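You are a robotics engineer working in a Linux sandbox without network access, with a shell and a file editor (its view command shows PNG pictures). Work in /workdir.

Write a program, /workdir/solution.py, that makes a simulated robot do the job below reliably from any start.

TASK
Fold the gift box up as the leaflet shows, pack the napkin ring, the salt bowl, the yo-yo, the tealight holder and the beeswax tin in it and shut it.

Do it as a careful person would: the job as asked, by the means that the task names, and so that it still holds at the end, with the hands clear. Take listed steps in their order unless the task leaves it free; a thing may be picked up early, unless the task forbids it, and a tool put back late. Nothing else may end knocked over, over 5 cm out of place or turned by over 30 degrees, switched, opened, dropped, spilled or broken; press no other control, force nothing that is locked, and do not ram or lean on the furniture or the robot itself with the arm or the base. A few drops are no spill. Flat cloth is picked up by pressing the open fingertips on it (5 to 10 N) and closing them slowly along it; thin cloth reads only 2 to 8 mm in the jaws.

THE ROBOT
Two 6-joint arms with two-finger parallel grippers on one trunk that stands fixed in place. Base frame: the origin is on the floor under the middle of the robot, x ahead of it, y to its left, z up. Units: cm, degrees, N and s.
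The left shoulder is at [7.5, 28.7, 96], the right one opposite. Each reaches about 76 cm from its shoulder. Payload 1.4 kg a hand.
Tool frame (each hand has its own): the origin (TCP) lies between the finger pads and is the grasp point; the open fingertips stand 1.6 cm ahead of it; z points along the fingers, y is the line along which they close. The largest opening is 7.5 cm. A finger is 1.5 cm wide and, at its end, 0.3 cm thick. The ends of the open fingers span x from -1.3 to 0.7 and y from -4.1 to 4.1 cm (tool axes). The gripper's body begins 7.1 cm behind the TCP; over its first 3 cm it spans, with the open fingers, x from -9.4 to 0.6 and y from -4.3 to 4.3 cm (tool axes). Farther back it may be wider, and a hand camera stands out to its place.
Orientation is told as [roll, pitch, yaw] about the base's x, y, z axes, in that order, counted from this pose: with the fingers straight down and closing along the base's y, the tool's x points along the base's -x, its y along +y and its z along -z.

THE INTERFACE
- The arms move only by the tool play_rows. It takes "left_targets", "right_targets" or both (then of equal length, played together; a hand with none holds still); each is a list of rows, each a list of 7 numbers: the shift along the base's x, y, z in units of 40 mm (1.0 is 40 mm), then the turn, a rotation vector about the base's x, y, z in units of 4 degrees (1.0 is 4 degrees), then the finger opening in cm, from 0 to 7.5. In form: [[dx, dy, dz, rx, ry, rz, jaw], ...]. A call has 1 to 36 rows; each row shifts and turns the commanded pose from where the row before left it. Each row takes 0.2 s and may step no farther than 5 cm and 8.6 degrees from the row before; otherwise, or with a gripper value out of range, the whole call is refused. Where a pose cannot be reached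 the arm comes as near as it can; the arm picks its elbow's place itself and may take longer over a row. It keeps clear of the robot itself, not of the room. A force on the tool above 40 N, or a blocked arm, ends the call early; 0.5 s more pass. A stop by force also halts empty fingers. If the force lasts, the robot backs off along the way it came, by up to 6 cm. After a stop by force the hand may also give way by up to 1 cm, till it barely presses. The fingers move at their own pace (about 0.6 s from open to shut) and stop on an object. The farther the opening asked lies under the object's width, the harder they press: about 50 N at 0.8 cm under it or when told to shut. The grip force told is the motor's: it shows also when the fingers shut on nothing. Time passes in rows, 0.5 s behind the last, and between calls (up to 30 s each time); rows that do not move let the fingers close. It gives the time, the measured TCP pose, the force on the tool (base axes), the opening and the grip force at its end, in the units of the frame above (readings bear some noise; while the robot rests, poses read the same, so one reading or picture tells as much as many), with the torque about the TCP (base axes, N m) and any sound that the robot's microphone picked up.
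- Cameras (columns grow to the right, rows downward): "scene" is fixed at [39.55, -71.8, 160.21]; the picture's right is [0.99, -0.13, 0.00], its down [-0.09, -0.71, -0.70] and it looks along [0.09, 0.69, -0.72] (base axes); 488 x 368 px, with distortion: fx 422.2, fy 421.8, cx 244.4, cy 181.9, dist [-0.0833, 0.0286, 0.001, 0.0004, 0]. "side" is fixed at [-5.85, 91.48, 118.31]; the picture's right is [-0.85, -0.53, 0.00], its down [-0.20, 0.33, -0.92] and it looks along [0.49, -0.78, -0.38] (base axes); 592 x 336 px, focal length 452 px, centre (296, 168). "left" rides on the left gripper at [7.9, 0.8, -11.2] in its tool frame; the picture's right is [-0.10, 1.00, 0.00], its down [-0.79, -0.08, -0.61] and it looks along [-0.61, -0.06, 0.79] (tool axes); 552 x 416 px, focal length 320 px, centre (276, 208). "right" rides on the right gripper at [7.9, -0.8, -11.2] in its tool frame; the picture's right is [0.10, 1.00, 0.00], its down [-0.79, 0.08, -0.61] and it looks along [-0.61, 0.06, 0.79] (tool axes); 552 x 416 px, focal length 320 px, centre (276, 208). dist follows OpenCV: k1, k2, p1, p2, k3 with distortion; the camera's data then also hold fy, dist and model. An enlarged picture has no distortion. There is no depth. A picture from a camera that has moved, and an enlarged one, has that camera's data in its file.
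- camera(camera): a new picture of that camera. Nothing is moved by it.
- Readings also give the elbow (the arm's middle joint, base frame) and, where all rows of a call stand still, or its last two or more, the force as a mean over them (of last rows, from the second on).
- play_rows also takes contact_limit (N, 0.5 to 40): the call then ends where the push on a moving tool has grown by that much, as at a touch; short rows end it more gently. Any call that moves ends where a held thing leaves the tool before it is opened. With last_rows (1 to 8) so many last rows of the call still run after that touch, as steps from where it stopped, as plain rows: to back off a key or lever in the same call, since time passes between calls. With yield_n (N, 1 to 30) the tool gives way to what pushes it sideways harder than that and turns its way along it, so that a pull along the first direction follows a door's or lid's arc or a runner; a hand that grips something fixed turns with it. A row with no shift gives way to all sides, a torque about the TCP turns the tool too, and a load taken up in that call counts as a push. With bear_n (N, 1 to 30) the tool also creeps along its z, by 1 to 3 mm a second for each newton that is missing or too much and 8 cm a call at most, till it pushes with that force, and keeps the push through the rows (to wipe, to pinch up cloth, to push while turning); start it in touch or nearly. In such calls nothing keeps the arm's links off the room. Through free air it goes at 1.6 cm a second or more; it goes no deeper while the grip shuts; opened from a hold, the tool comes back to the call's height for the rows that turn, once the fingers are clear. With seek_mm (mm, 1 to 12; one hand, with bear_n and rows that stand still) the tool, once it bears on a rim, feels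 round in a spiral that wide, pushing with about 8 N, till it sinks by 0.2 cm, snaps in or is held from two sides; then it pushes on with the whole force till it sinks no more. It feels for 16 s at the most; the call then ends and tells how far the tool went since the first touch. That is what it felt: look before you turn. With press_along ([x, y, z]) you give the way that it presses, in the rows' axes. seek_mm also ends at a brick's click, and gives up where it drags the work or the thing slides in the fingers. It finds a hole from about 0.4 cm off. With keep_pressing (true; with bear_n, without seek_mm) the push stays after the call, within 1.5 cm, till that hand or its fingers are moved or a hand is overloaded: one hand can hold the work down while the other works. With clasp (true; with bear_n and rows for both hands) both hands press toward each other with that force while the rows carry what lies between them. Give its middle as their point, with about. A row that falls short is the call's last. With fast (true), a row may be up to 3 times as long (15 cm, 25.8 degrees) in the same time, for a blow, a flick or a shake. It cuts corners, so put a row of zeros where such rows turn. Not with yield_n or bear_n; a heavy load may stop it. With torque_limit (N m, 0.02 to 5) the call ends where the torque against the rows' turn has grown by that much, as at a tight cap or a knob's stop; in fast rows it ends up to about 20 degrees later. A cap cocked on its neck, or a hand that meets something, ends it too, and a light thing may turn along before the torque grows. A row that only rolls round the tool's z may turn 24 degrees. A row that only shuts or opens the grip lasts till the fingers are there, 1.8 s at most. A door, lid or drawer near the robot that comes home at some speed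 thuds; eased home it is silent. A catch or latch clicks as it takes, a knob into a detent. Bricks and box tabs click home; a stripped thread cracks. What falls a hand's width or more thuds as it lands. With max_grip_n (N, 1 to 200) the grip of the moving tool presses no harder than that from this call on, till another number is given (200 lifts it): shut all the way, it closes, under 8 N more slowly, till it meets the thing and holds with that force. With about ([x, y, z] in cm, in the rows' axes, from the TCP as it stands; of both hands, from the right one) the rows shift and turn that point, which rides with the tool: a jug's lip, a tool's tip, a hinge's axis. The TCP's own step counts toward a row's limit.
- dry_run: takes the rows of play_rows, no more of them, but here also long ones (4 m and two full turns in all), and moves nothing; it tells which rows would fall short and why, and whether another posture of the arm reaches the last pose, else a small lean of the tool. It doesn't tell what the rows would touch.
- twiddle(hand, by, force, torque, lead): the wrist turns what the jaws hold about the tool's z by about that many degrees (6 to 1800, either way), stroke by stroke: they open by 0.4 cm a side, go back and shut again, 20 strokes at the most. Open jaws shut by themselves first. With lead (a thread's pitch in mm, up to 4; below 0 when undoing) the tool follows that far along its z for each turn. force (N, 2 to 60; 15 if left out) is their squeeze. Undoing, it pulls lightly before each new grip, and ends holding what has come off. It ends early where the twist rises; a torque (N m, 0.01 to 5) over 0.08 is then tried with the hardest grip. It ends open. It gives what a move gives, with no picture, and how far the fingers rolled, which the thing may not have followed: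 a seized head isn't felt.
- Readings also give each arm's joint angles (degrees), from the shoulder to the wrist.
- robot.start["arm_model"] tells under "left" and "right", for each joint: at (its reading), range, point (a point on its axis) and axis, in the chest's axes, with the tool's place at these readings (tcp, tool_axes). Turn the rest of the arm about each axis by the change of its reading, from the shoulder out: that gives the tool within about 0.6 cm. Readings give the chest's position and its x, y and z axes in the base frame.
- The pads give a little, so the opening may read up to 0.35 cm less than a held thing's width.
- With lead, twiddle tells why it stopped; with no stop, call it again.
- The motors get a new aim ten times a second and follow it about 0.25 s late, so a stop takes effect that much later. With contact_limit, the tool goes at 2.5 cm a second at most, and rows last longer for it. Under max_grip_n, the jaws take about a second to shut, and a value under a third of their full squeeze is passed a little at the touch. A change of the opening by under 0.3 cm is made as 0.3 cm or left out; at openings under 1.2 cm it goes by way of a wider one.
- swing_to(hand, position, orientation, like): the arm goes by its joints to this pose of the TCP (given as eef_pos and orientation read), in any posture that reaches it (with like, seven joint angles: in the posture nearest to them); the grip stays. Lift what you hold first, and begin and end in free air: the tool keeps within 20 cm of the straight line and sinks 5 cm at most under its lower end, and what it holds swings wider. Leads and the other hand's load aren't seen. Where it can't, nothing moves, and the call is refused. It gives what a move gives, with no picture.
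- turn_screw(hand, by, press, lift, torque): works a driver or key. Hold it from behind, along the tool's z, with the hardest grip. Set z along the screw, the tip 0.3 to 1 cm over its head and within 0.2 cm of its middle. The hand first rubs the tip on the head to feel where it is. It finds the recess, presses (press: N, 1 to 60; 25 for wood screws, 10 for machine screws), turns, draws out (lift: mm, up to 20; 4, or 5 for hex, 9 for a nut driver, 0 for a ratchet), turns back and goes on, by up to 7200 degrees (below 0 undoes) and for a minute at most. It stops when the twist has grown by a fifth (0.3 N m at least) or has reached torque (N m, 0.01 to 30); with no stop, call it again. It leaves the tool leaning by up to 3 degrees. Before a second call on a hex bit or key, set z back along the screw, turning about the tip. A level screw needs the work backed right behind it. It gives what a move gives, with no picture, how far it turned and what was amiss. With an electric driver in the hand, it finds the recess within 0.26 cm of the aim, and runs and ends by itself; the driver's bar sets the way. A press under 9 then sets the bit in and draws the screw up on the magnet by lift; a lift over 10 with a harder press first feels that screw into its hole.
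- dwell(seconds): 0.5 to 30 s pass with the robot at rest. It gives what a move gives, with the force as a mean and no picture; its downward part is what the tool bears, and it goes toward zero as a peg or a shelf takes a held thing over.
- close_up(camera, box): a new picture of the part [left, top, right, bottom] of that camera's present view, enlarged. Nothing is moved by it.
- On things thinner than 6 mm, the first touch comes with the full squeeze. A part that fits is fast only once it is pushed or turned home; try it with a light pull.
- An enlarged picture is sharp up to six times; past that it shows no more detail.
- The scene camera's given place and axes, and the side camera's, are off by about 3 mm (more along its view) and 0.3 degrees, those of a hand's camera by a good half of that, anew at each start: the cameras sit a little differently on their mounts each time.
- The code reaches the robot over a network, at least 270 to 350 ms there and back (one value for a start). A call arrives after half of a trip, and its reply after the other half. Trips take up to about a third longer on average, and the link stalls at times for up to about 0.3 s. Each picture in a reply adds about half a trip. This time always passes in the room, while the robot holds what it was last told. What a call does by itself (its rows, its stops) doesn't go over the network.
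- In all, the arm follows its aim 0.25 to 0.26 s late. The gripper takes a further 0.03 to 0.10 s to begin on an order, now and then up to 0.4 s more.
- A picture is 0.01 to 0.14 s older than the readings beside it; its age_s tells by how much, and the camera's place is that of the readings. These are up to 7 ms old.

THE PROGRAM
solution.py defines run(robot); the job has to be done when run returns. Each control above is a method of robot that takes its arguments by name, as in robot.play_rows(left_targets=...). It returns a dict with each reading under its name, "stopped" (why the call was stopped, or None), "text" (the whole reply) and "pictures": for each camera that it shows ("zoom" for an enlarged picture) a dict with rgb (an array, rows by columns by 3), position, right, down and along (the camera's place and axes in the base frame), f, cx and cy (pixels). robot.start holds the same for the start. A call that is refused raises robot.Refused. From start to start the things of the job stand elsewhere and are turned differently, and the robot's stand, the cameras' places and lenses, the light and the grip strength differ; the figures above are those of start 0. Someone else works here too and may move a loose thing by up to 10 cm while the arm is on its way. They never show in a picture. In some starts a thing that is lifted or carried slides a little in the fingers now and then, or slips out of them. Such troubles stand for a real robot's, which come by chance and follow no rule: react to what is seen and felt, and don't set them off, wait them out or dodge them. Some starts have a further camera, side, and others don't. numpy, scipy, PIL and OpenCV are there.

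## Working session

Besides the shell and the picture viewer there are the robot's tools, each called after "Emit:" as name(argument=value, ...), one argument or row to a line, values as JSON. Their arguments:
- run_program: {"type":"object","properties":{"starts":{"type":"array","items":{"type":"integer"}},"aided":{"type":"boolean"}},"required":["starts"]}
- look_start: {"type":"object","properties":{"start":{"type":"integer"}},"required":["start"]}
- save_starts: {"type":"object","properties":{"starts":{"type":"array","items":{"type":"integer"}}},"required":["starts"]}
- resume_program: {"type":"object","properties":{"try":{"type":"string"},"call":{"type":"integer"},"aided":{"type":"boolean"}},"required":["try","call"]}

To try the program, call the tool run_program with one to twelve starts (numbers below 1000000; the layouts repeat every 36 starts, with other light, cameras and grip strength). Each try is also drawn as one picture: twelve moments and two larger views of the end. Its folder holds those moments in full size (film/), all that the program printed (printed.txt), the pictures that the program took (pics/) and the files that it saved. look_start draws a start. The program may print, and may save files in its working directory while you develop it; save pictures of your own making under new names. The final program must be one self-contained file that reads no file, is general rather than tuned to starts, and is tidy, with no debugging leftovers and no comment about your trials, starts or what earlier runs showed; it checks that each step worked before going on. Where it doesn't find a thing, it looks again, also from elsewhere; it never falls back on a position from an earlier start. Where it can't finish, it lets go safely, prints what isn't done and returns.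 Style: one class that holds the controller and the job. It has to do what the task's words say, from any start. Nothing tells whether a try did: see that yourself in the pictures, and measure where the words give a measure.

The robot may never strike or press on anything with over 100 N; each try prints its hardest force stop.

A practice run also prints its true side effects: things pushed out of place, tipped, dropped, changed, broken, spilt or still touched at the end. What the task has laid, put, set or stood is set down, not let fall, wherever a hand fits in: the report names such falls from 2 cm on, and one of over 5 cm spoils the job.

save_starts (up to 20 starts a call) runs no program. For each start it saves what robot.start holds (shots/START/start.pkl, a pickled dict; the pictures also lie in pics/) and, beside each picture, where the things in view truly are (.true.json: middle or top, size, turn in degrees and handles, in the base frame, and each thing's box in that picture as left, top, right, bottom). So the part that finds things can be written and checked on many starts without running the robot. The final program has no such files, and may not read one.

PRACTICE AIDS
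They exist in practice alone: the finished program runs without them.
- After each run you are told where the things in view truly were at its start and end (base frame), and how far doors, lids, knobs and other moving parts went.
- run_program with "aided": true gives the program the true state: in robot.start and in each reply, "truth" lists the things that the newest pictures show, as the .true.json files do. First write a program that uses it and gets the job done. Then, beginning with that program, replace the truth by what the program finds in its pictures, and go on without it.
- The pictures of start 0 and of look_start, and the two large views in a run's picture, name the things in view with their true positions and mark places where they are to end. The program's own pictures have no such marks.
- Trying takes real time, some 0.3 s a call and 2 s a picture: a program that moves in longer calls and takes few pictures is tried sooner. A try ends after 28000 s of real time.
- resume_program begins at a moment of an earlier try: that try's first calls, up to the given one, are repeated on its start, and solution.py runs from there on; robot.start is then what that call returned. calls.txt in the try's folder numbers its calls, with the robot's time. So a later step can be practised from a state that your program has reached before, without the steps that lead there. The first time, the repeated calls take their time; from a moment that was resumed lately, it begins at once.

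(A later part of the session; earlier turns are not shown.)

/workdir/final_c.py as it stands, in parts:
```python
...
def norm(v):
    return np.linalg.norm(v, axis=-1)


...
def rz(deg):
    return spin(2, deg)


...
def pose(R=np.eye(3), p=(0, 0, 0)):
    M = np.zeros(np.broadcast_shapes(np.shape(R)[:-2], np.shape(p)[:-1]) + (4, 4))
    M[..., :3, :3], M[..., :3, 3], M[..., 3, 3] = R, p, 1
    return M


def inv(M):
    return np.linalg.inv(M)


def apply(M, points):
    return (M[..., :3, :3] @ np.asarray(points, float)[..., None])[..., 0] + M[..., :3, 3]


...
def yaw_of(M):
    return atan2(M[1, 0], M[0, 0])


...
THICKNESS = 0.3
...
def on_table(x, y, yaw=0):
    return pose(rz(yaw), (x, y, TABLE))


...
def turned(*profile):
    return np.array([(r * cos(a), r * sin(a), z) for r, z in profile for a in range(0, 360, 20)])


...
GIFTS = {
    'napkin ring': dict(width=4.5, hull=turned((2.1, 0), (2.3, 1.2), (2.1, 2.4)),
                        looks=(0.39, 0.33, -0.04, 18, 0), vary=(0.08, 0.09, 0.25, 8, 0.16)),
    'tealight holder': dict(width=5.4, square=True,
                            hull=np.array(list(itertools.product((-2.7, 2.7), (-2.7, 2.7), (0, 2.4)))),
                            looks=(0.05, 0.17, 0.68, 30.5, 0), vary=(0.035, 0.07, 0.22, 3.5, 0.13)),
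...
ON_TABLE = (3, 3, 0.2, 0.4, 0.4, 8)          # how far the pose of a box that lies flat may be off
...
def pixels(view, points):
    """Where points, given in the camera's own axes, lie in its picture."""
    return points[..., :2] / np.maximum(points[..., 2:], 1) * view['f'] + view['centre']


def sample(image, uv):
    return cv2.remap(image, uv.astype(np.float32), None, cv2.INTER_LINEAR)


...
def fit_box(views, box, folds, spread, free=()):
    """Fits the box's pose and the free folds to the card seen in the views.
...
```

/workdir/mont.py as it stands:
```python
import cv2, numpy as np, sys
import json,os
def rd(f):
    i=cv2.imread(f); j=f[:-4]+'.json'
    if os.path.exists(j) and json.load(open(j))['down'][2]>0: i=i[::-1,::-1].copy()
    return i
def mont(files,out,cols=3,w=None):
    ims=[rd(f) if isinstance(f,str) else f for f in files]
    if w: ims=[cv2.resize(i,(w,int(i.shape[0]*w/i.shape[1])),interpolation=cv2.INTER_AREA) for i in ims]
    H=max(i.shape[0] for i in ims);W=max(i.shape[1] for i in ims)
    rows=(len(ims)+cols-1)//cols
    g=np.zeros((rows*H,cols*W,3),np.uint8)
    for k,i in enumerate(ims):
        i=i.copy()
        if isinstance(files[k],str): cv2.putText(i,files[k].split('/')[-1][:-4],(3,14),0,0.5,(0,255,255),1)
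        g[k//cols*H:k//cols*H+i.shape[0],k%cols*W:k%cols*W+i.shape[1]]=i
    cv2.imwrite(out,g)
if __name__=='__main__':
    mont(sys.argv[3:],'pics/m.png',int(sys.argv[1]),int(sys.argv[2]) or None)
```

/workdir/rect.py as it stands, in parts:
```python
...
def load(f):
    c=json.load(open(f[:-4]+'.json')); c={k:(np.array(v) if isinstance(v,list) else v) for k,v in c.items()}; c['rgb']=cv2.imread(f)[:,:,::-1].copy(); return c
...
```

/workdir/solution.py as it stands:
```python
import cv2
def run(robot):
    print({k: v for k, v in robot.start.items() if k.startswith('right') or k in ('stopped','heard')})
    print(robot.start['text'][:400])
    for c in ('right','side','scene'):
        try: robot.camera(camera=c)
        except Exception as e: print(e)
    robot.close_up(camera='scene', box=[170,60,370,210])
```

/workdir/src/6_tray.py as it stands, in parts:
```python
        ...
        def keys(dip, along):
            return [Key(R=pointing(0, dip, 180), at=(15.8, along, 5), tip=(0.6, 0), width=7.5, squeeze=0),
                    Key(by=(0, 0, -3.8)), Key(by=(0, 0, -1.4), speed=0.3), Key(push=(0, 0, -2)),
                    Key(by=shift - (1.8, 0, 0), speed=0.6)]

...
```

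```bash
cd /workdir && sed -n 1,175p src/1_geometry.py
```

```text
"""Folds the gift box up from its flat blank, packs the five gifts in it and shuts it.

Lengths are in cm, angles in degrees, forces in N; poses are 4 x 4 matrices. The box frame lies
under the middle of the box's floor, with y toward the lid and z up.
"""
import contextlib
import itertools
import re
from types import SimpleNamespace

import cv2
import numpy as np
from scipy import ndimage
from scipy.optimize import least_squares, linear_sum_assignment
from scipy.spatial import cKDTree
from scipy.spatial.transform import Rotation


# ---------------------------------------------------------------------------------- geometry

def sin(deg):
    return np.sin(np.radians(deg))


def cos(deg):
    return np.cos(np.radians(deg))


def atan2(y, x):
    return np.degrees(np.arctan2(y, x))


def norm(v):
    return np.linalg.norm(v, axis=-1)


def unit(v):
    return np.asarray(v, float) / (norm(v)[..., None] + 1e-12)


def spin(axis, deg):
    """Rotation about coordinate axis 0, 1 or 2; deg may be an array."""
    i, j = (axis + 1) % 3, (axis + 2) % 3
    R = np.zeros(np.shape(deg) + (3, 3))
    R[..., axis, axis] = 1
    R[..., i, i] = R[..., j, j] = cos(deg)
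    R[..., j, i] = sin(deg)
    R[..., i, j] = -R[..., j, i]
    return R


def rx(deg):
    return spin(0, deg)


def ry(deg):
    return spin(1, deg)


def rz(deg):
    return spin(2, deg)


def from_vector(deg):
    return Rotation.from_rotvec(np.radians(deg)).as_matrix()


def to_vector(R):
    return np.degrees(Rotation.from_matrix(R).as_rotvec())


def pose(R=np.eye(3), p=(0, 0, 0)):
    M = np.zeros(np.broadcast_shapes(np.shape(R)[:-2], np.shape(p)[:-1]) + (4, 4))
    M[..., :3, :3], M[..., :3, 3], M[..., 3, 3] = R, p, 1
    return M


def inv(M):
    return np.linalg.inv(M)


def apply(M, points):
    return (M[..., :3, :3] @ np.asarray(points, float)[..., None])[..., 0] + M[..., :3, 3]


def nudge(x):
    """The pose given by a shift and a rotation vector."""
    return pose(from_vector(x[3:6]), x[:3])


def offset(M):
    """The shift and the rotation vector of a pose."""
    return np.concatenate([M[..., :3, 3], to_vector(M[..., :3, :3])], -1)


def yaw_of(M):
    return atan2(M[1, 0], M[0, 0])


def axes(z, y):
    """The rotation with this z axis and a y axis as near as can be to the given one."""
    z = unit(z)
    x = unit(np.cross(y, z))
    return np.stack([x, np.cross(z, x), z], -1)


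def pointing(azimuth, dip, roll):
    """Fingers toward the azimuth and dip below level; at roll 0 the hand's camera is on top."""
    return rz(azimuth) @ ry(dip) @ rx(roll) @ axes((1, 0, 0), (0, -1, 0))


def upright(flip, roll=0, pitch=0):
    """Fingers down and closing along x, then pitched about x and rolled about y."""
    return ry(roll) @ rx(pitch) @ axes((0, 0, -1), (flip, 0, 0))


def facing(hand, roll=0):
    """Fingers closing along x and slanting toward the other hand, so that both fit side by side."""
    return upright(SIGN[hand], roll, -30 * SIGN[hand])


def astride(yaw=0, lean=0, pitch=0):
    """Fingers down and closing along y, then turned about z, leant toward -x and pitched about x."""
    return rx(pitch) @ ry(-lean) @ rz(90 + yaw) @ upright(1)


def segment_gap(a, b, c, d):
    """Distance between the segments ab and cd."""
    u, v, w = b - a, d - c, a - c
    uu, uv, vv, uw, vw = ((p * q).sum(-1) for p, q in ((u, u), (u, v), (v, v), (u, w), (v, w)))
    s = np.clip((uv * vw - vv * uw) / (uu * vv - uv * uv + 1e-9), 0, 1)
    t = np.clip((uv * s + vw) / (vv + 1e-9), 0, 1)
    s = np.clip((uv * t - uw) / (uu + 1e-9), 0, 1)
    return norm(w + s[..., None] * u - t[..., None] * v)


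# ---------------------------------------------------------------------------------- the arms

HANDS = ('left', 'right')
OTHER = {'left': 'right', 'right': 'left'}
SIGN = {'left': 1, 'right': -1}
SHOULDER = {hand: np.array((5.99, 30 * g, 96)) for hand, g in SIGN.items()}
TABLE = 74.0
TIP = 1.35                                   # where the fingertips touch, ahead of the TCP
FINGERS_DOWN = np.diag([-1.0, 1, -1])
LOWEST = np.array([-148, -88, 22, -88, 2, -118.0])
HIGHEST = np.array([173, 118, 175, 88, 178, 118.0])
STIFFNESS = np.array([80, 80, 80, 10, 10, 10.0])                 # N m per radian
FRICTION_LAG = np.array([0.17, 0.36, 0.27, 0.21, 0.24, 0.24])    # how far each joint trails
MOUNT = {hand: pose(axes((-0.61, -0.06 * g, 0.791), (-0.787, -0.077 * g, -0.612)),
                    (7.9, 0.8 * g, -11.25)) for hand, g in SIGN.items()}
# Calibration of one arm: 6 joint offsets, 4 sags under gravity, shoulder pose, camera mount.
USUAL_ERROR = np.r_[np.zeros(6), 0.06, 0.05, 0.45, 1.0, 0, 0, -0.2, 0, -1.3, 0, np.zeros(6)]
ERROR_SPREAD = np.r_[0.6, 1, 1, 2.5, 1.5, 3, 0.04, 0.1, 0.3, 0.4, 1, 0.5, 0.5, 0.2, 0.6, 0.2,
                     0.17, 0.17, 0.22, 0.17, 0.17, 0.17]
# Capsules round an arm: link, the two ends, radius. The last four are the fingers' edges.
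CAPSULES = [(1, (0, 0, 0), (0, 0.4, 28.2), 7.4), (2, (0, 0, 6.6), (25.9, 0, 7.5), 3.7),
            (3, (-1, 0, 2), (7.3, 0, 7), 3.2), (3, (0.9, -1.1, 0.5), (0.9, 1.1, 0.5), 4.0),
            (6, (-4.5, 0, -16.8), (-4.5, 0, -13), 2.6), (6, (-1.2, 0, -13.8), (9.5, 0, -11.2), 0.6),
            (6, (-0.5, -4.8, -9), (-0.5, 4.8, -9), 0.5), (6, (-9, -4.6, -8.6), (-9, 4.6, -8.6), 0.3)]
CAPSULES += [(6, (0, 0, 1), (x, 2.3 * g, -5.8), 0.2) for g in (1, -1) for x in (0.6, -9)]
BASE_PLATE = np.array([list(itertools.product((x, x + 5), (y, y + 6), (79, 87)))
                       for x in (2, 7, 12) for y in range(-42, 42, 6)])
CAPSULE_LINK, CAPSULE_A, CAPSULE_B, RADIUS = map(np.array, zip(*CAPSULES))


def links(hand, q):
    """Poses of the six links and of the tool at the joint angles q."""
    g = SIGN[hand]
    q = np.moveaxis(np.asarray(q, float), -1, 0)
    chain = [pose(rz(-g * q[0]), SHOULDER[hand])]
    for R, p in ((ry(q[1]), (2, 0, 0)), (ry(q[2] - 90), (0, 0, 26.4)), (ry(q[3]), (24.5, 0, 6)),
                 (rz(g * (q[4] - 90)), (7.4, 0, 0)), (rx(-g * q[5]), (0, 0, 0)),
                 (ry(90), (16.62, 0, -4.4))):
        chain.append(chain[-1] @ pose(R, p))
```

```bash
cd /workdir && cp final_c.py solution.py; P=runs/125_start4038/pics; python3 mont.py 4 420 $P/{800,804,809,814,823,827,830,833}_right.png
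```

```text
(no output)
```

View /workdir/pics/m.png

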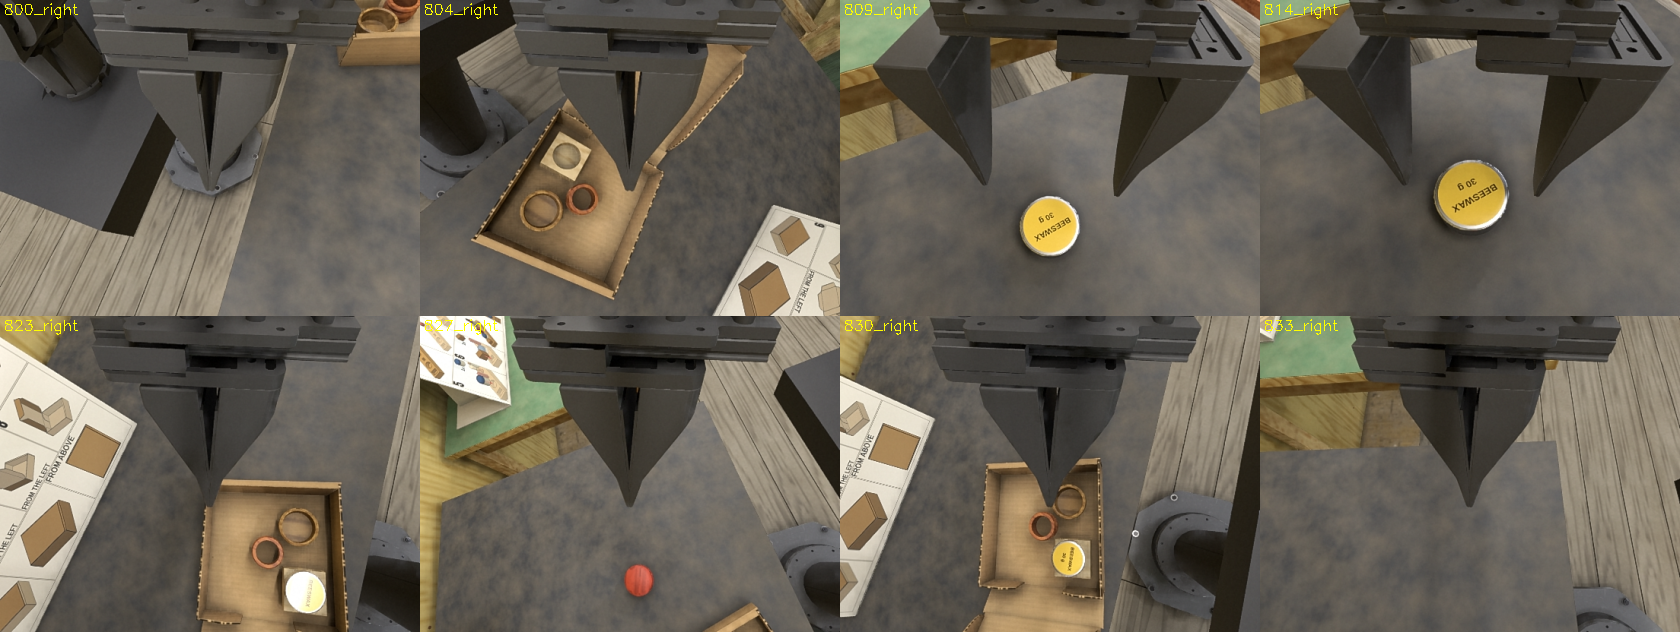

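```bash
cd /workdir && nproc; ls -d runs/1[0-2]*/ | while read d; do n=$(ls $d | grep -c '^view_[5-9]'); [ $n -gt 0 ] && echo -n "$(basename $d):$n "; done; echo; cat > dev/rimdata.py <<'E'
import sys,glob,pickle,importlib.util,numpy as np,cv2
sp=importlib.util.spec_from_file_location('S','/workdir/final_c.py'); S=importlib.util.module_from_spec(sp); sp.loader.exec_module(S)
globals().update({k:v for k,v in vars(S).items() if not k.startswith('__')})
out=[]
for f in sorted(glob.glob('/workdir/runs/1[0-2]*/view_[5-9]*.pkl')):
    v=pickle.load(open(f,'rb'))
    if v['camera']!='right' or not v.get('truth') or v['folds'].get('lid',99)>30 or 'table' not in v: continue
    T={t['name']:t for t in v['truth']}
    ins={n:T[n] for n in GIFTS if n in T and abs(apply(inv(v['box']),T[n]['centre'])[:2]).max()<8 and T[n]['centre'][2]<76}
    rgb=cv2.imdecode(v['raw'],1)[...,::-1]
    v['rgb']=cv2.GaussianBlur(rgb.astype(np.float32),(0,0),0.7)
    v['clear']=np.unpackbits(v['clear'])[:416*552].reshape(416,552).astype(np.float32)
    uv=pixels(v,apply(inv(v['pose'])@v['box'],turned((4,0),(8,0))))
    if (sample(v['clear'],uv[None])>0.5).mean()<0.8 or v['pose'][2,3]<95: continue
    w=np.array((1,0,-v['table'][0]/v['table'][2]),np.float32); v['card']=np.clip(2.5*(v['rgb']@w)/(v['tan']@w)-0.4,0,1)
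    fit=fit_box([v],v['box'],v['folds'],ON_TABLE)
    if fit.share<0.7: continue
    box=on_table(*fit.box[:2,3],yaw_of(fit.box))
    out.append(dict(f=f,raw=v['raw'],clear=np.packbits(v['clear']>0),pose=v['pose'],fo=v['f'],centre=v['centre'],box=box,ins={n:(t['centre'],t['yaw']) for n,t in ins.items()},table=v['table'],tan=v['tan']))
pickle.dump(out,open('/workdir/dev/rim.pkl','wb')); print(len(out))
E
time OMP_NUM_THREADS=1 python3 dev/rimdata.py
```

```text
2
104_start1:27 104_start11:26 104_start12:11 104_start13:11 104_start2:22 104_start3:15 104_start34:10 104_start4:11 104_start6:2 104_start8:18 104_start9:23 106_start8:1 107_start8:1 108_start8:1 109_start8:1 110_start8:1 111_start8:1 112_start8:1 113_start8:5 115_start0:24 115_start14:20 115_start15:27 115_start16:12 115_start17:13 115_start18:19 115_start19:21 115_start5:15 115_start6:17 115_start7:10 115_start8:16 117_start22:27 117_start23:13 117_start24:15 117_start25:14 117_start26:35 117_start27:59 117_start29:38 117_start30:39 117_start31:85 117_start32:20 117_start33:19 117_start9:20 118_start26:18 118_start27:20 118_start29:115 118_start30:27 118_start31:16 118_start46:22 118_start56:28 118_start57:12 118_start59:20 118_start64:21 118_start68:19 118_start71:27 119_start29:22 124_start1012:21 124_start1018:20 124_start1027:22 124_start2024:20 124_start2051:42 124_start3033:22 124_start3042:19 124_start3045:21 
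0
real	0m37.471s
user	0m31.548s
sys	0m2.306s
```

```bash
cd /workdir && python3 - <<'E'
import pickle,glob
fs=sorted(glob.glob('runs/124_start1012/view_[5-9]*.pkl'))
for f in fs[-12:]:
    v=pickle.load(open(f,'rb')); print(f,v['camera'],v['folds'].get('lid'),list(v.keys()),[t['name'] for t in v['truth'] or []][:4], v['pose'][2,3].round())
E
```

```text
runs/124_start1012/view_562.pkl right 9 ['camera', 'f', 'centre', 'pose', 'angles', 'clear', 'table', 'tan', 'raw', 'box', 'folds', 'gifts', 'truth'] ['gift box', 'napkin ring', 'gift box inside', 'salt bowl'] 96.0
runs/124_start1012/view_567.pkl right 9 ['camera', 'f', 'centre', 'pose', 'angles', 'clear', 'table', 'tan', 'raw', 'box', 'folds', 'gifts', 'truth'] ['gift box', 'napkin ring', 'gift box inside', 'salt bowl'] 90.0
runs/124_start1012/view_576.pkl right 9 ['camera', 'f', 'centre', 'pose', 'angles', 'clear', 'table', 'tan', 'raw', 'box', 'folds', 'gifts', 'truth'] ['gift box', 'napkin ring', 'gift box inside', 'salt bowl'] 110.0
runs/124_start1012/view_580.pkl right 9 ['camera', 'f', 'centre', 'pose', 'angles', 'clear', 'table', 'tan', 'raw', 'box', 'folds', 'gifts', 'truth'] ['gift box', 'napkin ring', 'gift box inside', 'salt bowl'] 90.0
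runs/124_start1012/view_585.pkl right 9 ['camera', 'f', 'centre', 'pose', 'angles', 'clear', 'table', 'tan', 'raw', 'box', 'folds', 'gifts', 'truth'] ['gift box', 'napkin ring', 'gift box inside', 'salt bowl'] 86.0
runs/124_start1012/view_594.pkl right 9 ['camera', 'f', 'centre', 'pose', 'angles', 'clear', 'table', 'tan', 'raw', 'box', 'folds', 'gifts', 'truth'] ['gift box', 'napkin ring', 'gift box inside', 'salt bowl'] 114.0
runs/124_start1012/view_598.pkl right 9 ['camera', 'f', 'centre', 'pose', 'angles', 'clear', 'table', 'tan', 'raw', 'box', 'folds', 'gifts', 'truth'] ['gift box', 'napkin ring', 'gift box inside', 'salt bowl'] 95.0
runs/124_start1012/view_603.pkl right 9 ['camera', 'f', 'centre', 'pose', 'angles', 'clear', 'table', 'tan', 'raw', 'box', 'folds', 'gifts', 'truth'] ['gift box', 'napkin ring', 'gift box inside', 'salt bowl'] 89.0
runs/124_start1012/view_612.pkl right 9 ['camera', 'f', 'centre', 'pose', 'angles', 'clear', 'table', 'tan', 'raw', 'box', 'folds', 'gifts', 'truth'] ['gift box', 'napkin ring', 'gift box inside', 'salt bowl'] 110.0
runs/124_start1012/view_616.pkl right 9 ['camera', 'f', 'centre', 'pose', 'angles', 'clear', 'table', 'tan', 'raw', 'box', 'folds', 'gifts', 'truth'] ['gift box', 'napkin ring', 'gift box inside', 'salt bowl'] 109.0
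runs/124_start1012/view_627.pkl right 68 ['camera', 'f', 'centre', 'pose', 'angles', 'clear', 'table', 'tan', 'raw', 'box', 'folds', 'gifts', 'truth'] ['gift box', 'napkin ring', 'gift box inside', 'salt bowl'] 107.0
runs/124_start1012/view_636.pkl right 92 ['camera', 'f', 'centre', 'pose', 'angles', 'clear', 'table', 'tan', 'raw', 'box', 'folds', 'gifts', 'truth'] ['gift box', 'napkin ring', 'gift box inside', 'salt bowl'] 113.0
```

```bash
cd /workdir && sed -i "s/rgb=cv2.imdecode(v\['raw'\],1)\[...,::-1\]/rgb=cv2.imdecode(v['raw'],1)/" dev/rimdata.py && time OMP_NUM_THREADS=1 python3 dev/rimdata.py
cat > dev/rimeval.py <<'E'
import sys,glob,pickle,importlib.util,numpy as np,cv2
sp=importlib.util.spec_from_file_location('S','/workdir/final_c.py'); S=importlib.util.module_from_spec(sp); sp.loader.exec_module(S)
globals().update({k:v for k,v in vars(S).items() if not k.startswith('__')})
np.set_printoptions(precision=2,suppress=True,linewidth=200)
D=pickle.load(open('/workdir/dev/rim.pkl','rb'))
def view(d):
    return dict(rgb=cv2.GaussianBlur(cv2.imdecode(d['raw'],1).astype(np.float32),(0,0),0.7),f=d['fo'],centre=d['centre'],pose=d['pose'],clear=np.unpackbits(d['clear'])[:416*552].reshape(416,552).astype(np.float32),table=d['table'],tan=d['tan'])
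def old(view,box,name):
    square, span = 'square' in GIFTS[name], np.arange(-7, 7.1, 0.25)
    x, y, yaw = np.array(list(itertools.product(span, span, range(0, 90, 10 if square else 90)))).T
    places = box @ pose(rz(yaw), np.stack([x, y, np.full_like(x, THICKNESS)], -1))
    rim = turned((1, 0))
    rim = rim / abs(rim).max(1, keepdims=True) if square else rim
    to_camera = (inv(view['pose']) @ places)[:, None]
    inner, outer = (sample(np.log(view['rgb'] + 10), pixels(view, apply(to_camera, rim * radius + (0, 0, 1.6))))
                    for radius in GIFTS[name]['width'] / 2 + np.array((-0.2, 0.25)))
    return places, np.percentile(norm(inner - outer), (15, 30, 45), axis=1).mean(0) / (0.65 if square else 0.31)
def evaluate(fn,names=GIFTS):
    R={n:[] for n in names}
    for d in D:
        v=view(d)
        for n in names:
            places,sc=fn(v,d['box'],n); P=places[:,:2,3]
            away={m:norm(P-c[0][:2]) for m,c in d['ins'].items()}
            free=np.all([a>3.5 for a in away.values()]+[np.ones(len(P),bool)],0)
            t=sc[away[n]<1].max() if n in away else np.nan
            conf=max([sc[a<3.5].max() for m,a in away.items() if m!=n]+[-9])
            R[n].append((t,sc[free].max(),conf))
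    for n,r in R.items():
        r=np.array(r); t=r[:,0][np.isfinite(r[:,0])]
        print(n[:8],len(t),'true',np.percentile(t,(0,2,5,10,25,50)),'false',np.percentile(r[:,1],(50,90,98,100)),'other',np.percentile(r[:,2],(50,90,100)))
    return R
if __name__=='__main__': evaluate(old)
E
time python3 dev/rimeval.py
```

```text
167
real	0m28.781s
user	0m27.639s
sys	0m1.343s
Traceback (most recent call last):
  File "/workdir/dev/rimeval.py", line 33, in <module>
    if __name__=='__main__': evaluate(old)
                             ~~~~~~~~^^^^^
  File "/workdir/dev/rimeval.py", line 27, in evaluate
    conf=max([sc[a<3.5].max() for m,a in away.items() if m!=n]+[-9])
              ~~~~~~~~~~~~~^^
ValueError: zero-size array to reduction operation maximum which has no identity

real	0m10.711s
user	0m10.567s
sys	0m0.679s
```

```bash
cd /workdir && sed -i 's/sc\[a<3.5\].max()/sc[a<3.5].max(initial=-9)/; s/sc\[away\[n\]<1\].max()/sc[away[n]<1].max(initial=-9)/' dev/rimeval.py && time python3 dev/rimeval.py
```

```text
napkin r 157 true [0.72 0.82 0.88 0.96 1.17 1.37] false [0.85 1.1  1.24 1.35] other [1.93 2.55 3.04]
tealight 146 true [0.55 0.71 0.98 1.17 1.53 1.74] false [0.45 0.61 0.72 0.89] other [0.63 0.76 0.99]
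salt bow 134 true [-9.    0.96  1.07  1.14  1.43  1.66] false [0.79 1.05 1.2  1.31] other [1.71 2.11 2.65]
yo-yo 127 true [0.54 0.94 1.17 1.28 1.5  1.65] false [0.8  1.08 1.17 1.23] other [1.84 2.52 2.94]
beeswax  107 true [-9.    0.58  1.66  1.82  2.1   2.44] false [0.8  1.11 1.22 1.69] other [2.35 3.08 3.76]
real	0m23.388s
user	0m22.983s
sys	0m1.311s
```

```bash
cd /workdir && cat > dev/rim2.py <<'E'
from rimeval import *
H=np.array([(1,-1,0),(0,1,-1),(0,1,0)]).T
print('card',np.percentile([np.log(d['tan']/d['table'])@H for d in D],(5,50,95),axis=0).round(2).tolist())
for n in GIFTS:
    square='square' in GIFTS[n]; rows=[]; bad=[]
    for d in D:
        if n not in d['ins']: continue
        v=view(d); places,sc=old(v,d['box'],n); a=norm(places[:,:2,3]-d['ins'][n][0][:2])
        if not (a<1).any(): continue
        i=np.argmax(np.where(a<1,sc,-9)); rim=turned((1,0)); rim=rim/abs(rim).max(1,keepdims=True) if square else rim
        prof=[np.median(sample(np.log(v['rgb']+10),pixels(v,apply(inv(v['pose'])@places[i],rim*(GIFTS[n]['width']/2+r)+(0,0,1.6)))[None])[0]@H,0) for r in (-1.2,-0.7,-0.45,-0.2,0.25,0.6,1.0)]
        rows.append(np.array(prof)-prof[-2])
        if sc[i]<0.9: bad.append(d['f'][14:-4]+'=%.2f'%sc[i])
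    rows=np.array(rows); print(n,bad)
    for c in range(3): print('  ',np.median(rows[:,:,c],0),rows[:,:,c].std(0))
E
cd dev && python3 rim2.py
```

```text
card [[0.11, 0.21, 0.48], [0.13, 0.25, 0.56], [0.14, 0.26, 0.73]]
napkin ring ['115_start5/view_574=0.88', '119_start29/view_557=0.89', '119_start29/view_577=0.82', '119_start29/view_596=0.89', '124_start1012/view_558=0.86', '124_start2024/view_531=0.80', '124_start2024/view_567=0.89', '124_start2051/view_714=0.78', '124_start3033/view_549=0.82', '124_start3033/view_567=0.72', '124_start3033/view_603=0.88', '124_start3045/view_541=0.82']
   [ 0.    0.19  0.23  0.22  0.03  0.   -0.  ] [0.07 0.05 0.05 0.04 0.04 0.   0.02]
   [-0.02  0.07  0.1   0.09  0.01  0.   -0.  ] [0.04 0.05 0.06 0.05 0.02 0.   0.01]
   [-0.25 -0.32 -0.3  -0.26 -0.09  0.    0.06] [0.17 0.16 0.32 0.3  0.06 0.   0.05]
tealight holder ['115_start0/view_641=0.55', '117_start26/view_660=0.72', '117_start26/view_696=0.78', '117_start30/view_697=0.84', '117_start9/view_613=0.57', '124_start3033/view_625=0.64']
   [-0.07 -0.08 -0.09 -0.09 -0.01  0.    0.  ] [0.02 0.02 0.03 0.03 0.01 0.   0.01]
   [-0.06 -0.06 -0.07 -0.07  0.02  0.    0.  ] [0.03 0.03 0.03 0.03 0.02 0.   0.02]
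   [0.42 0.75 0.82 0.81 0.02 0.   0.04] [0.14 0.16 0.17 0.17 0.13 0.   0.12]
salt bowl ['124_start3033/view_585=0.74', '124_start3033/view_603=0.80']
   [ 0.02  0.05  0.07  0.07  0.03  0.   -0.  ] [0.02 0.03 0.02 0.02 0.01 0.   0.01]
   [-0.    0.07  0.15  0.16  0.06  0.   -0.  ] [0.05 0.07 0.05 0.03 0.02 0.   0.01]
   [ 0.23  0.04 -0.02  0.18  0.03  0.    0.03] [0.13 0.15 0.16 0.21 0.07 0.   0.05]
yo-yo ['124_start3033/view_603=0.80', '124_start3033/view_621=0.54', '124_start3033/view_625=0.83']
   [ 0.58  0.61  0.62  0.55  0.03  0.   -0.  ] [0.03 0.03 0.03 0.05 0.05 0.   0.01]
   [-0.05 -0.03 -0.02  0.01 -0.    0.    0.  ] [0.03 0.02 0.02 0.02 0.01 0.   0.01]
   [-0.21 -0.26 -0.31 -0.36 -0.09  0.    0.04] [0.11 0.11 0.13 0.14 0.05 0.   0.06]
beeswax tin ['117_start9/view_613=0.77', '124_start3033/view_621=0.47', '124_start3033/view_625=0.55']
   [-0.05 -0.05 -0.06 -0.08 -0.01  0.    0.  ] [0.04 0.04 0.04 0.03 0.   0.   0.  ]
   [0.54 0.54 0.4  0.05 0.   0.   0.  ] [0.1  0.11 0.1  0.12 0.01 0.   0.01]
   [ 0.69  0.68  0.66  0.55 -0.01  0.    0.03] [0.06 0.07 0.09 0.1  0.06 0.   0.05]
```

```bash
cd /workdir && cat > dev/rim3.py <<'E'
from rimeval import *
TINT={'napkin ring':(0.23,0.1,-0.3),'tealight holder':(-0.09,-0.07,0.8),'salt bowl':(0.06,0.14,0.05),'yo-yo':(0.6,-0.02,-0.28),'beeswax tin':(-0.06,0.42,0.66)}
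def make(ri,ro,wb,agg):
    def fn(view,box,name):
        square, span = 'square' in GIFTS[name], np.arange(-7, 7.1, 0.25)
        x, y, yaw = np.array(list(itertools.product(span, span, range(0, 90, 10 if square else 90)))).T
        places = box @ pose(rz(yaw), np.stack([x, y, np.full_like(x, THICKNESS)], -1))
        rim = turned((1, 0))
        rim = rim / abs(rim).max(1, keepdims=True) if square else rim
        to_camera = (inv(view['pose']) @ places)[:, None]
        inner, outer = (sample(np.log(view['rgb'] + 10), pixels(view, apply(to_camera, rim * radius + (0, 0, 1.6))))
                        for radius in GIFTS[name]['width'] / 2 + np.array((ri, ro)))
        w=np.array((1,1,wb)); H=np.array([(1,-1,0),(0,1,-1),(0,1,0)]).T; t=np.array(TINT[name])*w
        return places, agg(np.maximum(1-norm((inner-outer)@H*w-t)/norm(t),0))
    return fn
if __name__=='__main__':
  for a in ((-0.4,0.4,0.15),(-0.4,0.4,0.05),(-0.35,0.6,0.1)):
    print(a); evaluate(make(*a,lambda s:s.mean(1)))
E
cd dev && time python3 rim3.py
```

```text
(-0.4, 0.4, 0.15)
napkin r 157 true [0.33 0.43 0.46 0.48 0.52 0.56] false [0.21 0.28 0.32 0.69] other [0.23 0.31 0.5 ]
tealight 146 true [0.28 0.37 0.44 0.47 0.55 0.61] false [0.27 0.3  0.32 0.32] other [0.27 0.32 0.41]
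salt bow 134 true [-9.    0.27  0.31  0.33  0.36  0.4 ] false [0.21 0.26 0.3  0.32] other [0.22 0.27 0.31]
yo-yo 127 true [0.4  0.57 0.61 0.63 0.74 0.85] false [0.09 0.12 0.14 0.33] other [0.3  0.35 0.38]
beeswax  107 true [-9.    0.32  0.35  0.41  0.57  0.7 ] false [0.11 0.15 0.17 0.17] other [0.2  0.22 0.25]
(-0.4, 0.4, 0.05)
napkin r 157 true [0.37 0.46 0.51 0.54 0.57 0.64] false [0.23 0.3  0.33 0.76] other [0.24 0.32 0.52]
tealight 146 true [0.29 0.34 0.42 0.45 0.52 0.6 ] false [0.28 0.32 0.34 0.37] other [0.29 0.33 0.38]
salt bow 134 true [-9.    0.38  0.4   0.43  0.46  0.52] false [0.27 0.32 0.35 0.38] other [0.26 0.31 0.43]
yo-yo 127 true [0.41 0.59 0.62 0.63 0.75 0.86] false [0.09 0.12 0.14 0.33] other [0.31 0.35 0.38]
beeswax  107 true [-9.    0.32  0.36  0.41  0.57  0.7 ] false [0.14 0.18 0.2  0.21] other [0.23 0.26 0.3 ]
(-0.35, 0.6, 0.1)
napkin r 157 true [0.4  0.49 0.53 0.57 0.61 0.67] false [0.24 0.31 0.35 0.74] other [0.23 0.32 0.38]
tealight 146 true [0.3  0.36 0.41 0.47 0.55 0.61] false [0.27 0.31 0.34 0.39] other [0.27 0.32 0.36]
salt bow 134 true [-9.    0.35  0.4   0.41  0.45  0.49] false [0.24 0.3  0.34 0.37] other [0.24 0.3  0.33]
yo-yo 127 true [0.49 0.62 0.69 0.72 0.78 0.87] false [0.1  0.13 0.16 0.31] other [0.28 0.33 0.36]
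beeswax  107 true [-9.    0.29  0.34  0.36  0.45  0.59] false [0.14 0.16 0.19 0.2 ] other [0.26 0.31 0.35]
real	1m8.366s
user	1m5.823s
sys	0m4.803s
```

```bash
cd /workdir/dev && cat > rim4.py <<'E'
from rim3 import *
for a,p in (((-0.35,0.4,0.06),(15,30,45)),((-0.35,0.4,0.06),(25,40,55)),((-0.45,0.5,0.06),(25,40,55))):
    print(a,p); R=evaluate(make(*a,lambda s:np.percentile(s,p,axis=1).mean(0)))
for n,r in R.items():
    print(n,[(D[i]['f'][14:-4],np.round(x,2).tolist()) for i,x in enumerate(r) if x[0]<0.33 or x[1]>0.3][:14])
E
time python3 rim4.py
```

```text
(-0.35, 0.4, 0.06) (15, 30, 45)
napkin r 157 true [0.19 0.3  0.35 0.41 0.49 0.58] false [0.04 0.09 0.13 0.68] other [0.11 0.19 0.43]
tealight 146 true [0.09 0.13 0.2  0.29 0.4  0.53] false [0.1  0.16 0.19 0.21] other [0.11 0.16 0.23]
salt bow 134 true [-9.    0.12  0.18  0.23  0.3   0.39] false [0.06 0.11 0.15 0.18] other [0.08 0.12 0.2 ]
yo-yo 127 true [0.04 0.33 0.45 0.5  0.66 0.83] false [0.01 0.02 0.03 0.28] other [0.24 0.3  0.34]
beeswax  107 true [-9.    0.01  0.04  0.08  0.25  0.46] false [0.03 0.04 0.05 0.06] other [0.13 0.23 0.27]
(-0.35, 0.4, 0.06) (25, 40, 55)
napkin r 157 true [0.3  0.41 0.5  0.52 0.57 0.66] false [0.09 0.15 0.2  0.75] other [0.15 0.26 0.46]
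tealight 146 true [0.17 0.21 0.31 0.41 0.51 0.61] false [0.16 0.23 0.27 0.29] other [0.18 0.24 0.34]
salt bow 134 true [-9.    0.26  0.33  0.37  0.42  0.51] false [0.11 0.19 0.25 0.27] other [0.13 0.2  0.29]
yo-yo 127 true [0.12 0.53 0.61 0.64 0.8  0.86] false [0.03 0.05 0.05 0.3 ] other [0.27 0.33 0.37]
beeswax  107 true [-9.    0.04  0.12  0.15  0.35  0.54] false [0.05 0.08 0.09 0.12] other [0.19 0.26 0.31]
(-0.45, 0.5, 0.06) (25, 40, 55)
napkin r 157 true [0.34 0.43 0.49 0.53 0.58 0.65] false [0.1  0.18 0.22 0.79] other [0.14 0.25 0.5 ]
tealight 146 true [0.11 0.19 0.31 0.43 0.54 0.62] false [0.16 0.23 0.29 0.32] other [0.19 0.24 0.34]
salt bow 134 true [-9.    0.18  0.23  0.29  0.35  0.48] false [0.12 0.19 0.23 0.29] other [0.13 0.21 0.33]
yo-yo 127 true [0.36 0.62 0.72 0.75 0.83 0.87] false [0.04 0.06 0.07 0.35] other [0.32 0.36 0.4 ]
beeswax  107 true [-9.    0.16  0.26  0.41  0.6   0.73] false [0.05 0.09 0.1  0.12] other [0.14 0.25 0.31]
napkin ring [('118_start29/view_619', [nan, 0.79, 0.19])]
tealight holder [('104_start1/view_690', [0.12, 0.29, 0.28]), ('104_start1/view_694', [0.22, 0.21, 0.23]), ('104_start4/view_583', [0.3, 0.2, 0.2]), ('115_start14/view_624', [0.27, 0.24, 0.25]), ('117_start24/view_580', [0.45, 0.32, 0.23]), ('118_start29/view_696', [0.61, 0.3, 0.34]), ('118_start46/view_610', [0.31, 0.14, 0.17]), ('118_start71/view_649', [0.19, 0.2, 0.21]), ('124_start1027/view_624', [0.32, 0.25, 0.2]), ('124_start3033/view_585', [0.33, 0.15, 0.1]), ('124_start3033/view_621', [0.11, 0.13, 0.24]), ('124_start3033/view_625', [0.31, 0.13, 0.22]), ('124_start3042/view_597', [0.13, 0.15, 0.14])]
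salt bowl [('104_start1/view_690', [0.29, 0.1, 0.22]), ('104_start12/view_576', [0.32, 0.1, 0.19]), ('104_start4/view_583', [0.32, 0.15, 0.15]), ('115_start0/view_637', [0.28, 0.09, 0.09]), ('115_start16/view_563', [0.29, 0.11, 0.22]), ('115_start17/view_569', [0.31, 0.23, 0.2]), ('115_start18/view_598', [0.19, 0.16, 0.19]), ('115_start6/view_595', [0.29, 0.09, 0.07]), ('115_start7/view_549', [0.23, 0.1, 0.25]), ('115_start8/view_592', [0.27, 0.1, 0.22]), ('117_start23/view_565', [0.33, 0.13, 0.16]), ('117_start24/view_576', [0.27, 0.15, 0.14]), ('117_start25/view_570', [0.31, 0.11, 0.23]), ('117_start26/view_592', [0.23, 0.12, 0.17])]
yo-yo [('118_start29/view_619', [0.89, 0.35, 0.02])]
beeswax tin [('104_start1/view_690', [0.29, 0.06, 0.12]), ('115_start0/view_637', [0.23, 0.04, 0.15]), ('115_start14/view_620', [0.3, 0.07, 0.1]), ('117_start9/view_609', [0.25, 0.04, 0.13]), ('117_start9/view_613', [0.22, 0.04, 0.19]), ('118_start29/view_619', [-9.0, 0.07, 0.03]), ('124_start3033/view_621', [0.04, 0.03, 0.15]), ('124_start3033/view_625', [0.28, 0.04, 0.24]), ('124_start3045/view_613', [0.15, 0.07, 0.2])]
real	1m13.656s
user	1m10.764s
sys	0m5.225s
```

```bash
cd /workdir/dev && cat > rim5.py <<'E'
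from rim3 import *
import rimeval
rimeval.D[:]=[d for d in D if '118_start29/view_619' not in d['f']]
for a in ((-0.35,0.4,0.06),(-0.25,0.3,0.06)):
  f=make(*a,lambda s:s.mean(1))
  def comb(v,b,n):
    p,s=old(v,b,n); return p,np.sqrt(s*f(v,b,n)[1])
  print(a); R=evaluate(comb)
  for n,r in R.items():
    print(n,[(D[i]['f'][14:-4],np.round(x,2).tolist()) for i,x in enumerate(r) if x[0]<0.6 or x[1]>0.56][:14])
E
time python3 rim5.py
```

```text
(-0.35, 0.4, 0.06)
napkin r 157 true [0.47 0.62 0.71 0.74 0.81 0.87] false [0.35 0.42 0.46 0.49] other [0.45 0.58 0.72]
tealight 145 true [0.25 0.51 0.6  0.68 0.83 0.95] false [0.28 0.34 0.36 0.38] other [0.32 0.39 0.51]
salt bow 133 true [0.51 0.66 0.75 0.77 0.81 0.86] false [0.39 0.45 0.47 0.52] other [0.46 0.59 0.71]
yo-yo 126 true [0.44 0.71 0.84 0.89 1.   1.14] false [0.19 0.24 0.26 0.29] other [0.42 0.52 0.64]
beeswax  106 true [0.29 0.55 0.71 0.89 1.01 1.11] false [0.28 0.37 0.43 0.51] other [0.7  0.87 0.98]
napkin ring [('104_start1/view_690', [0.47, 0.34, 0.5]), ('124_start3033/view_567', [0.57, 0.29, 0.55])]
tealight holder [('104_start1/view_690', [0.52, 0.32, 0.3]), ('104_start1/view_694', [0.25, 0.25, 0.4]), ('115_start0/view_641', [0.56, 0.34, 0.3]), ('115_start14/view_624', [0.6, 0.31, 0.45]), ('117_start9/view_613', [0.43, 0.32, 0.45]), ('124_start3033/view_621', [0.59, 0.31, 0.36]), ('124_start3033/view_625', [0.41, 0.3, 0.27]), ('124_start3042/view_597', [0.53, 0.31, 0.31])]
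salt bowl [('124_start3033/view_585', [0.55, 0.37, 0.55]), ('124_start3033/view_603', [0.51, 0.35, 0.49])]
yo-yo [('124_start3033/view_621', [0.44, 0.25, 0.36])]
beeswax tin [('117_start9/view_613', [0.54, 0.24, 0.75]), ('124_start3033/view_621', [0.29, 0.2, 0.78]), ('124_start3033/view_625', [0.44, 0.28, 0.73])]
(-0.25, 0.3, 0.06)
napkin r 157 true [0.49 0.56 0.66 0.73 0.78 0.85] false [0.33 0.39 0.45 0.49] other [0.46 0.6  0.81]
tealight 145 true [0.28 0.47 0.61 0.69 0.84 0.96] false [0.28 0.33 0.38 0.41] other [0.33 0.39 0.49]
salt bow 133 true [0.47 0.67 0.74 0.77 0.82 0.88] false [0.39 0.45 0.49 0.54] other [0.49 0.64 0.79]
yo-yo 126 true [0.37 0.65 0.8  0.82 0.95 1.12] false [0.18 0.22 0.24 0.28] other [0.37 0.47 0.59]
beeswax  106 true [0.31 0.52 0.61 0.74 0.8  0.92] false [0.26 0.37 0.42 0.49] other [0.72 0.85 1.  ]
napkin ring [('104_start1/view_690', [0.5, 0.38, 0.45]), ('124_start3033/view_567', [0.49, 0.23, 0.5]), ('124_start3033/view_585', [0.57, 0.33, 0.45]), ('124_start3033/view_603', [0.55, 0.31, 0.48]), ('124_start3033/view_621', [0.51, 0.29, 0.51])]
tealight holder [('104_start1/view_690', [0.56, 0.32, 0.31]), ('104_start1/view_694', [0.28, 0.25, 0.36]), ('115_start0/view_641', [0.48, 0.33, 0.3]), ('117_start9/view_613', [0.41, 0.33, 0.48]), ('124_start3033/view_621', [0.55, 0.29, 0.42]), ('124_start3033/view_625', [0.43, 0.3, 0.32]), ('124_start3042/view_597', [0.49, 0.29, 0.31])]
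salt bowl [('124_start3033/view_585', [0.59, 0.39, 0.57]), ('124_start3033/view_603', [0.47, 0.39, 0.51])]
yo-yo [('124_start3033/view_621', [0.37, 0.23, 0.36])]
beeswax tin [('104_start1/view_694', [0.58, 0.24, 0.7]), ('117_start9/view_613', [0.52, 0.22, 0.71]), ('124_start3033/view_621', [0.31, 0.21, 0.77]), ('124_start3033/view_625', [0.41, 0.27, 0.69]), ('124_start3045/view_613', [0.6, 0.29, 0.79])]
real	1m29.975s
user	1m26.637s
sys	0m6.265s
```

```bash
cd /workdir && sed -n 175,262p src/1_geometry.py; grep -n "arrived\|\.packed\|carrier" src/*.py
```

```text
        chain.append(chain[-1] @ pose(R, p))
    return np.stack(chain, -3)


def tool(hand, q):
    return links(hand, q)[..., 6, :, :]


def joint_axes(hand, chain):
    g = SIGN[hand]
    local = np.array([(0, 0, -g), (0, 1, 0), (0, 1, 0), (0, 1, 0), (0, 0, g), (-g, 0, 0)], float)
    return (chain[..., :6, :3, :3] @ local[..., None])[..., 0]


def joints(hand, M):
    """Joint angles for a tool pose, and their least margin to a limit (below 0: out of reach)."""
    g = SIGN[hand]
    upper, fore = 26.4, np.hypot(24.5, 6)
    x, y, z = np.moveaxis(apply(M, (-4.4, 0, -16.62)) - SHOULDER[hand], -1, 0)
    turn = atan2(y, x)
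    R = rz(-turn) @ M[..., :3, :3] @ ry(-90)
    swing = np.degrees(np.arcsin(np.clip(R[..., 1, 0], -1, 1)))
    dip = (atan2(-R[..., 2, 0], R[..., 0, 0]) + 90) % 360 - 90
    R = rz(-swing) @ ry(-dip) @ R
    out, up = np.hypot(x, y) - 2 - 7.4 * cos(dip), z + 7.4 * sin(dip)
    reach = np.hypot(out, up)
    bend = np.degrees(np.arccos(np.clip((reach**2 - upper**2 - fore**2) / (2 * upper * fore), -1, 1)))
    lift = atan2(out, up) - atan2(fore * sin(bend), upper + fore * cos(bend))
    elbow = bend + atan2(6, 24.5)
    q = np.stack([-g * turn, lift, elbow, dip - lift - elbow + 90, 90 + g * swing,
                  -g * atan2(R[..., 2, 1], R[..., 1, 1])], -1)
    beyond = np.maximum(reach - upper - fore, 0)
    return q, np.minimum(q - LOWEST, HIGHEST - q).min(-1) - 8 * beyond


def bearing(hand, q, at, push):
    """The angles to command for the soft joints to stay at q while the point at pushes."""
    chain = links(hand, q)
    levers = np.cross(joint_axes(hand, chain), at[..., None, :] - chain[..., :6, :3, 3]) / 100
    return q + np.degrees((levers @ push[..., None])[..., 0] / STIFFNESS)


def true_tool(hand, q, error):
    """Where the tool really is when the motors read q, given the arm's calibration."""
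    chain = links(hand, q)
    weights = np.array([1.3, 0.85, 0.5, 0.4, 0.8]) * 0.0981
    middles = apply(chain[..., 1:6, :, :], [(0, 0, 13), (12, 0, 5), (6, 0, 5), (0, 0, 0), (6, 0, 0)])
    turn = joint_axes(hand, chain)
    bent = q + error[:6]
    for j in range(1, 5):
        lever = ((middles - chain[..., j, None, :3, 3]) * weights[:, None])[..., j - 1:, :].sum(-2)
        bent[..., j] += error[5 + j] * np.cross(lever, turn[..., j, :])[..., 2]
    return pose(p=SHOULDER[hand]) @ nudge(error[10:16]) @ pose(p=-SHOULDER[hand]) @ tool(hand, bent)


def true_camera(hand, q, error):
    return true_tool(hand, q, error) @ MOUNT[hand] @ nudge(error[16:])


def capsules(hand, q, width):
    """The two ends of each of the arm's capsules."""
    chain = links(hand, q)[..., CAPSULE_LINK, :, :]
    spread = np.outer([0] * 8 + [1, 1, -1, -1], (0, width / 2, 0))
    return apply(chain, CAPSULE_A + spread), apply(chain, CAPSULE_B + spread)


def body_gap(hand, a, b):
    """Clearance of an arm's capsules from the robot's body, and of its wrist from the shoulder's axis."""
    points = np.linspace(a[..., 2:, :], b[..., 2:, :], 9)
    beyond = np.stack([points[..., 0] - 16.3, abs(points[..., 2] - 82.85) - 3.45], -1)
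    plate = (norm(np.maximum(beyond, 0)) + np.minimum(beyond.max(-1), 0)).min(0) - RADIUS[2:]
    mast = segment_gap(a, b, np.array((1.8, 0, 86)), np.array((1.8, 0, 150))) - RADIUS - 2
    pedestal = segment_gap(a, b, SHOULDER[hand] - (0, 0, 10), SHOULDER[hand]) - RADIUS - 5.7
    upper = segment_gap(a, b, a[..., :1, :], b[..., :1, :]) - RADIUS - 4.8
    overhead = norm((a - SHOULDER[hand])[..., 3:4, :2]) - 6
    return np.concatenate([plate, mast[..., 1:], pedestal[..., 2:], upper[..., 3:], overhead], -1).min(-1)


def hand_gap(hand, M, width, points):
    """Clearance of the fingers, the gripper's body and its camera from a cloud of points."""
    local = (points - M[..., None, :3, 3]) @ M[..., :3, :3]
    x, y, z = np.moveaxis(local, -1, 0)
    back, out = TIP - z, abs(y) - width / 2
    finger = np.max([-out, 0.96 * (out - 0.3 - 0.27 * back), x - 0.6,
                     -0.77 * (x + 0.6 + 0.84 * back), -back, back - 8.7], 0)
    body = np.max([x - 0.6, -9.4 - x, abs(y) - 5.3, z + 7.1, -10.2 - z], 0)
    camera = norm(local - MOUNT[hand][:3, 3]) - 2
    return np.min([finger, body, camera], 0).min(-1)
src/3_control.py:32:        self.packed = set()
src/3_control.py:33:        self.carrier = None
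src/3_control.py:198:                if self.aim[hand]['squeeze'] and self.carrier == hand:
src/3_control.py:208:        self.carrier = None
src/4_seeing.py:182:        names, groups, sightings = [name for name in GIFTS if name not in self.packed], [], []
src/4_seeing.py:191:        self.gifts = {name: place for name, place in self.gifts.items() if name in self.packed}
src/4_seeing.py:297:            self.gifts.update({name: box @ inv(self.box) @ self.gifts[name] for name in self.packed})
src/5_gifts.py:92:        self.carrier = hand
src/5_gifts.py:100:        arrived, self.carrier = self.holds(hand, name), None
src/5_gifts.py:103:        if arrived:
src/5_gifts.py:105:        return arrived
src/7_lid.py:146:        tries, arrived = dict.fromkeys(GIFTS, 0), []
src/7_lid.py:148:            self.check_packing(arrived)
src/7_lid.py:154:                arrived = [way[1]] if self.transfer(*way) else []
src/7_lid.py:162:    def check_packing(self, arrived):
src/7_lid.py:164:        meant = {name: self.in_box(name) for name in GIFTS if name in (*self.packed, *arrived)}
src/7_lid.py:166:        self.packed = {name for name, xy in meant.items()
src/7_lid.py:170:        taken = [self.in_box(name) for name in self.packed]
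src/7_lid.py:172:            if name not in self.packed:
```

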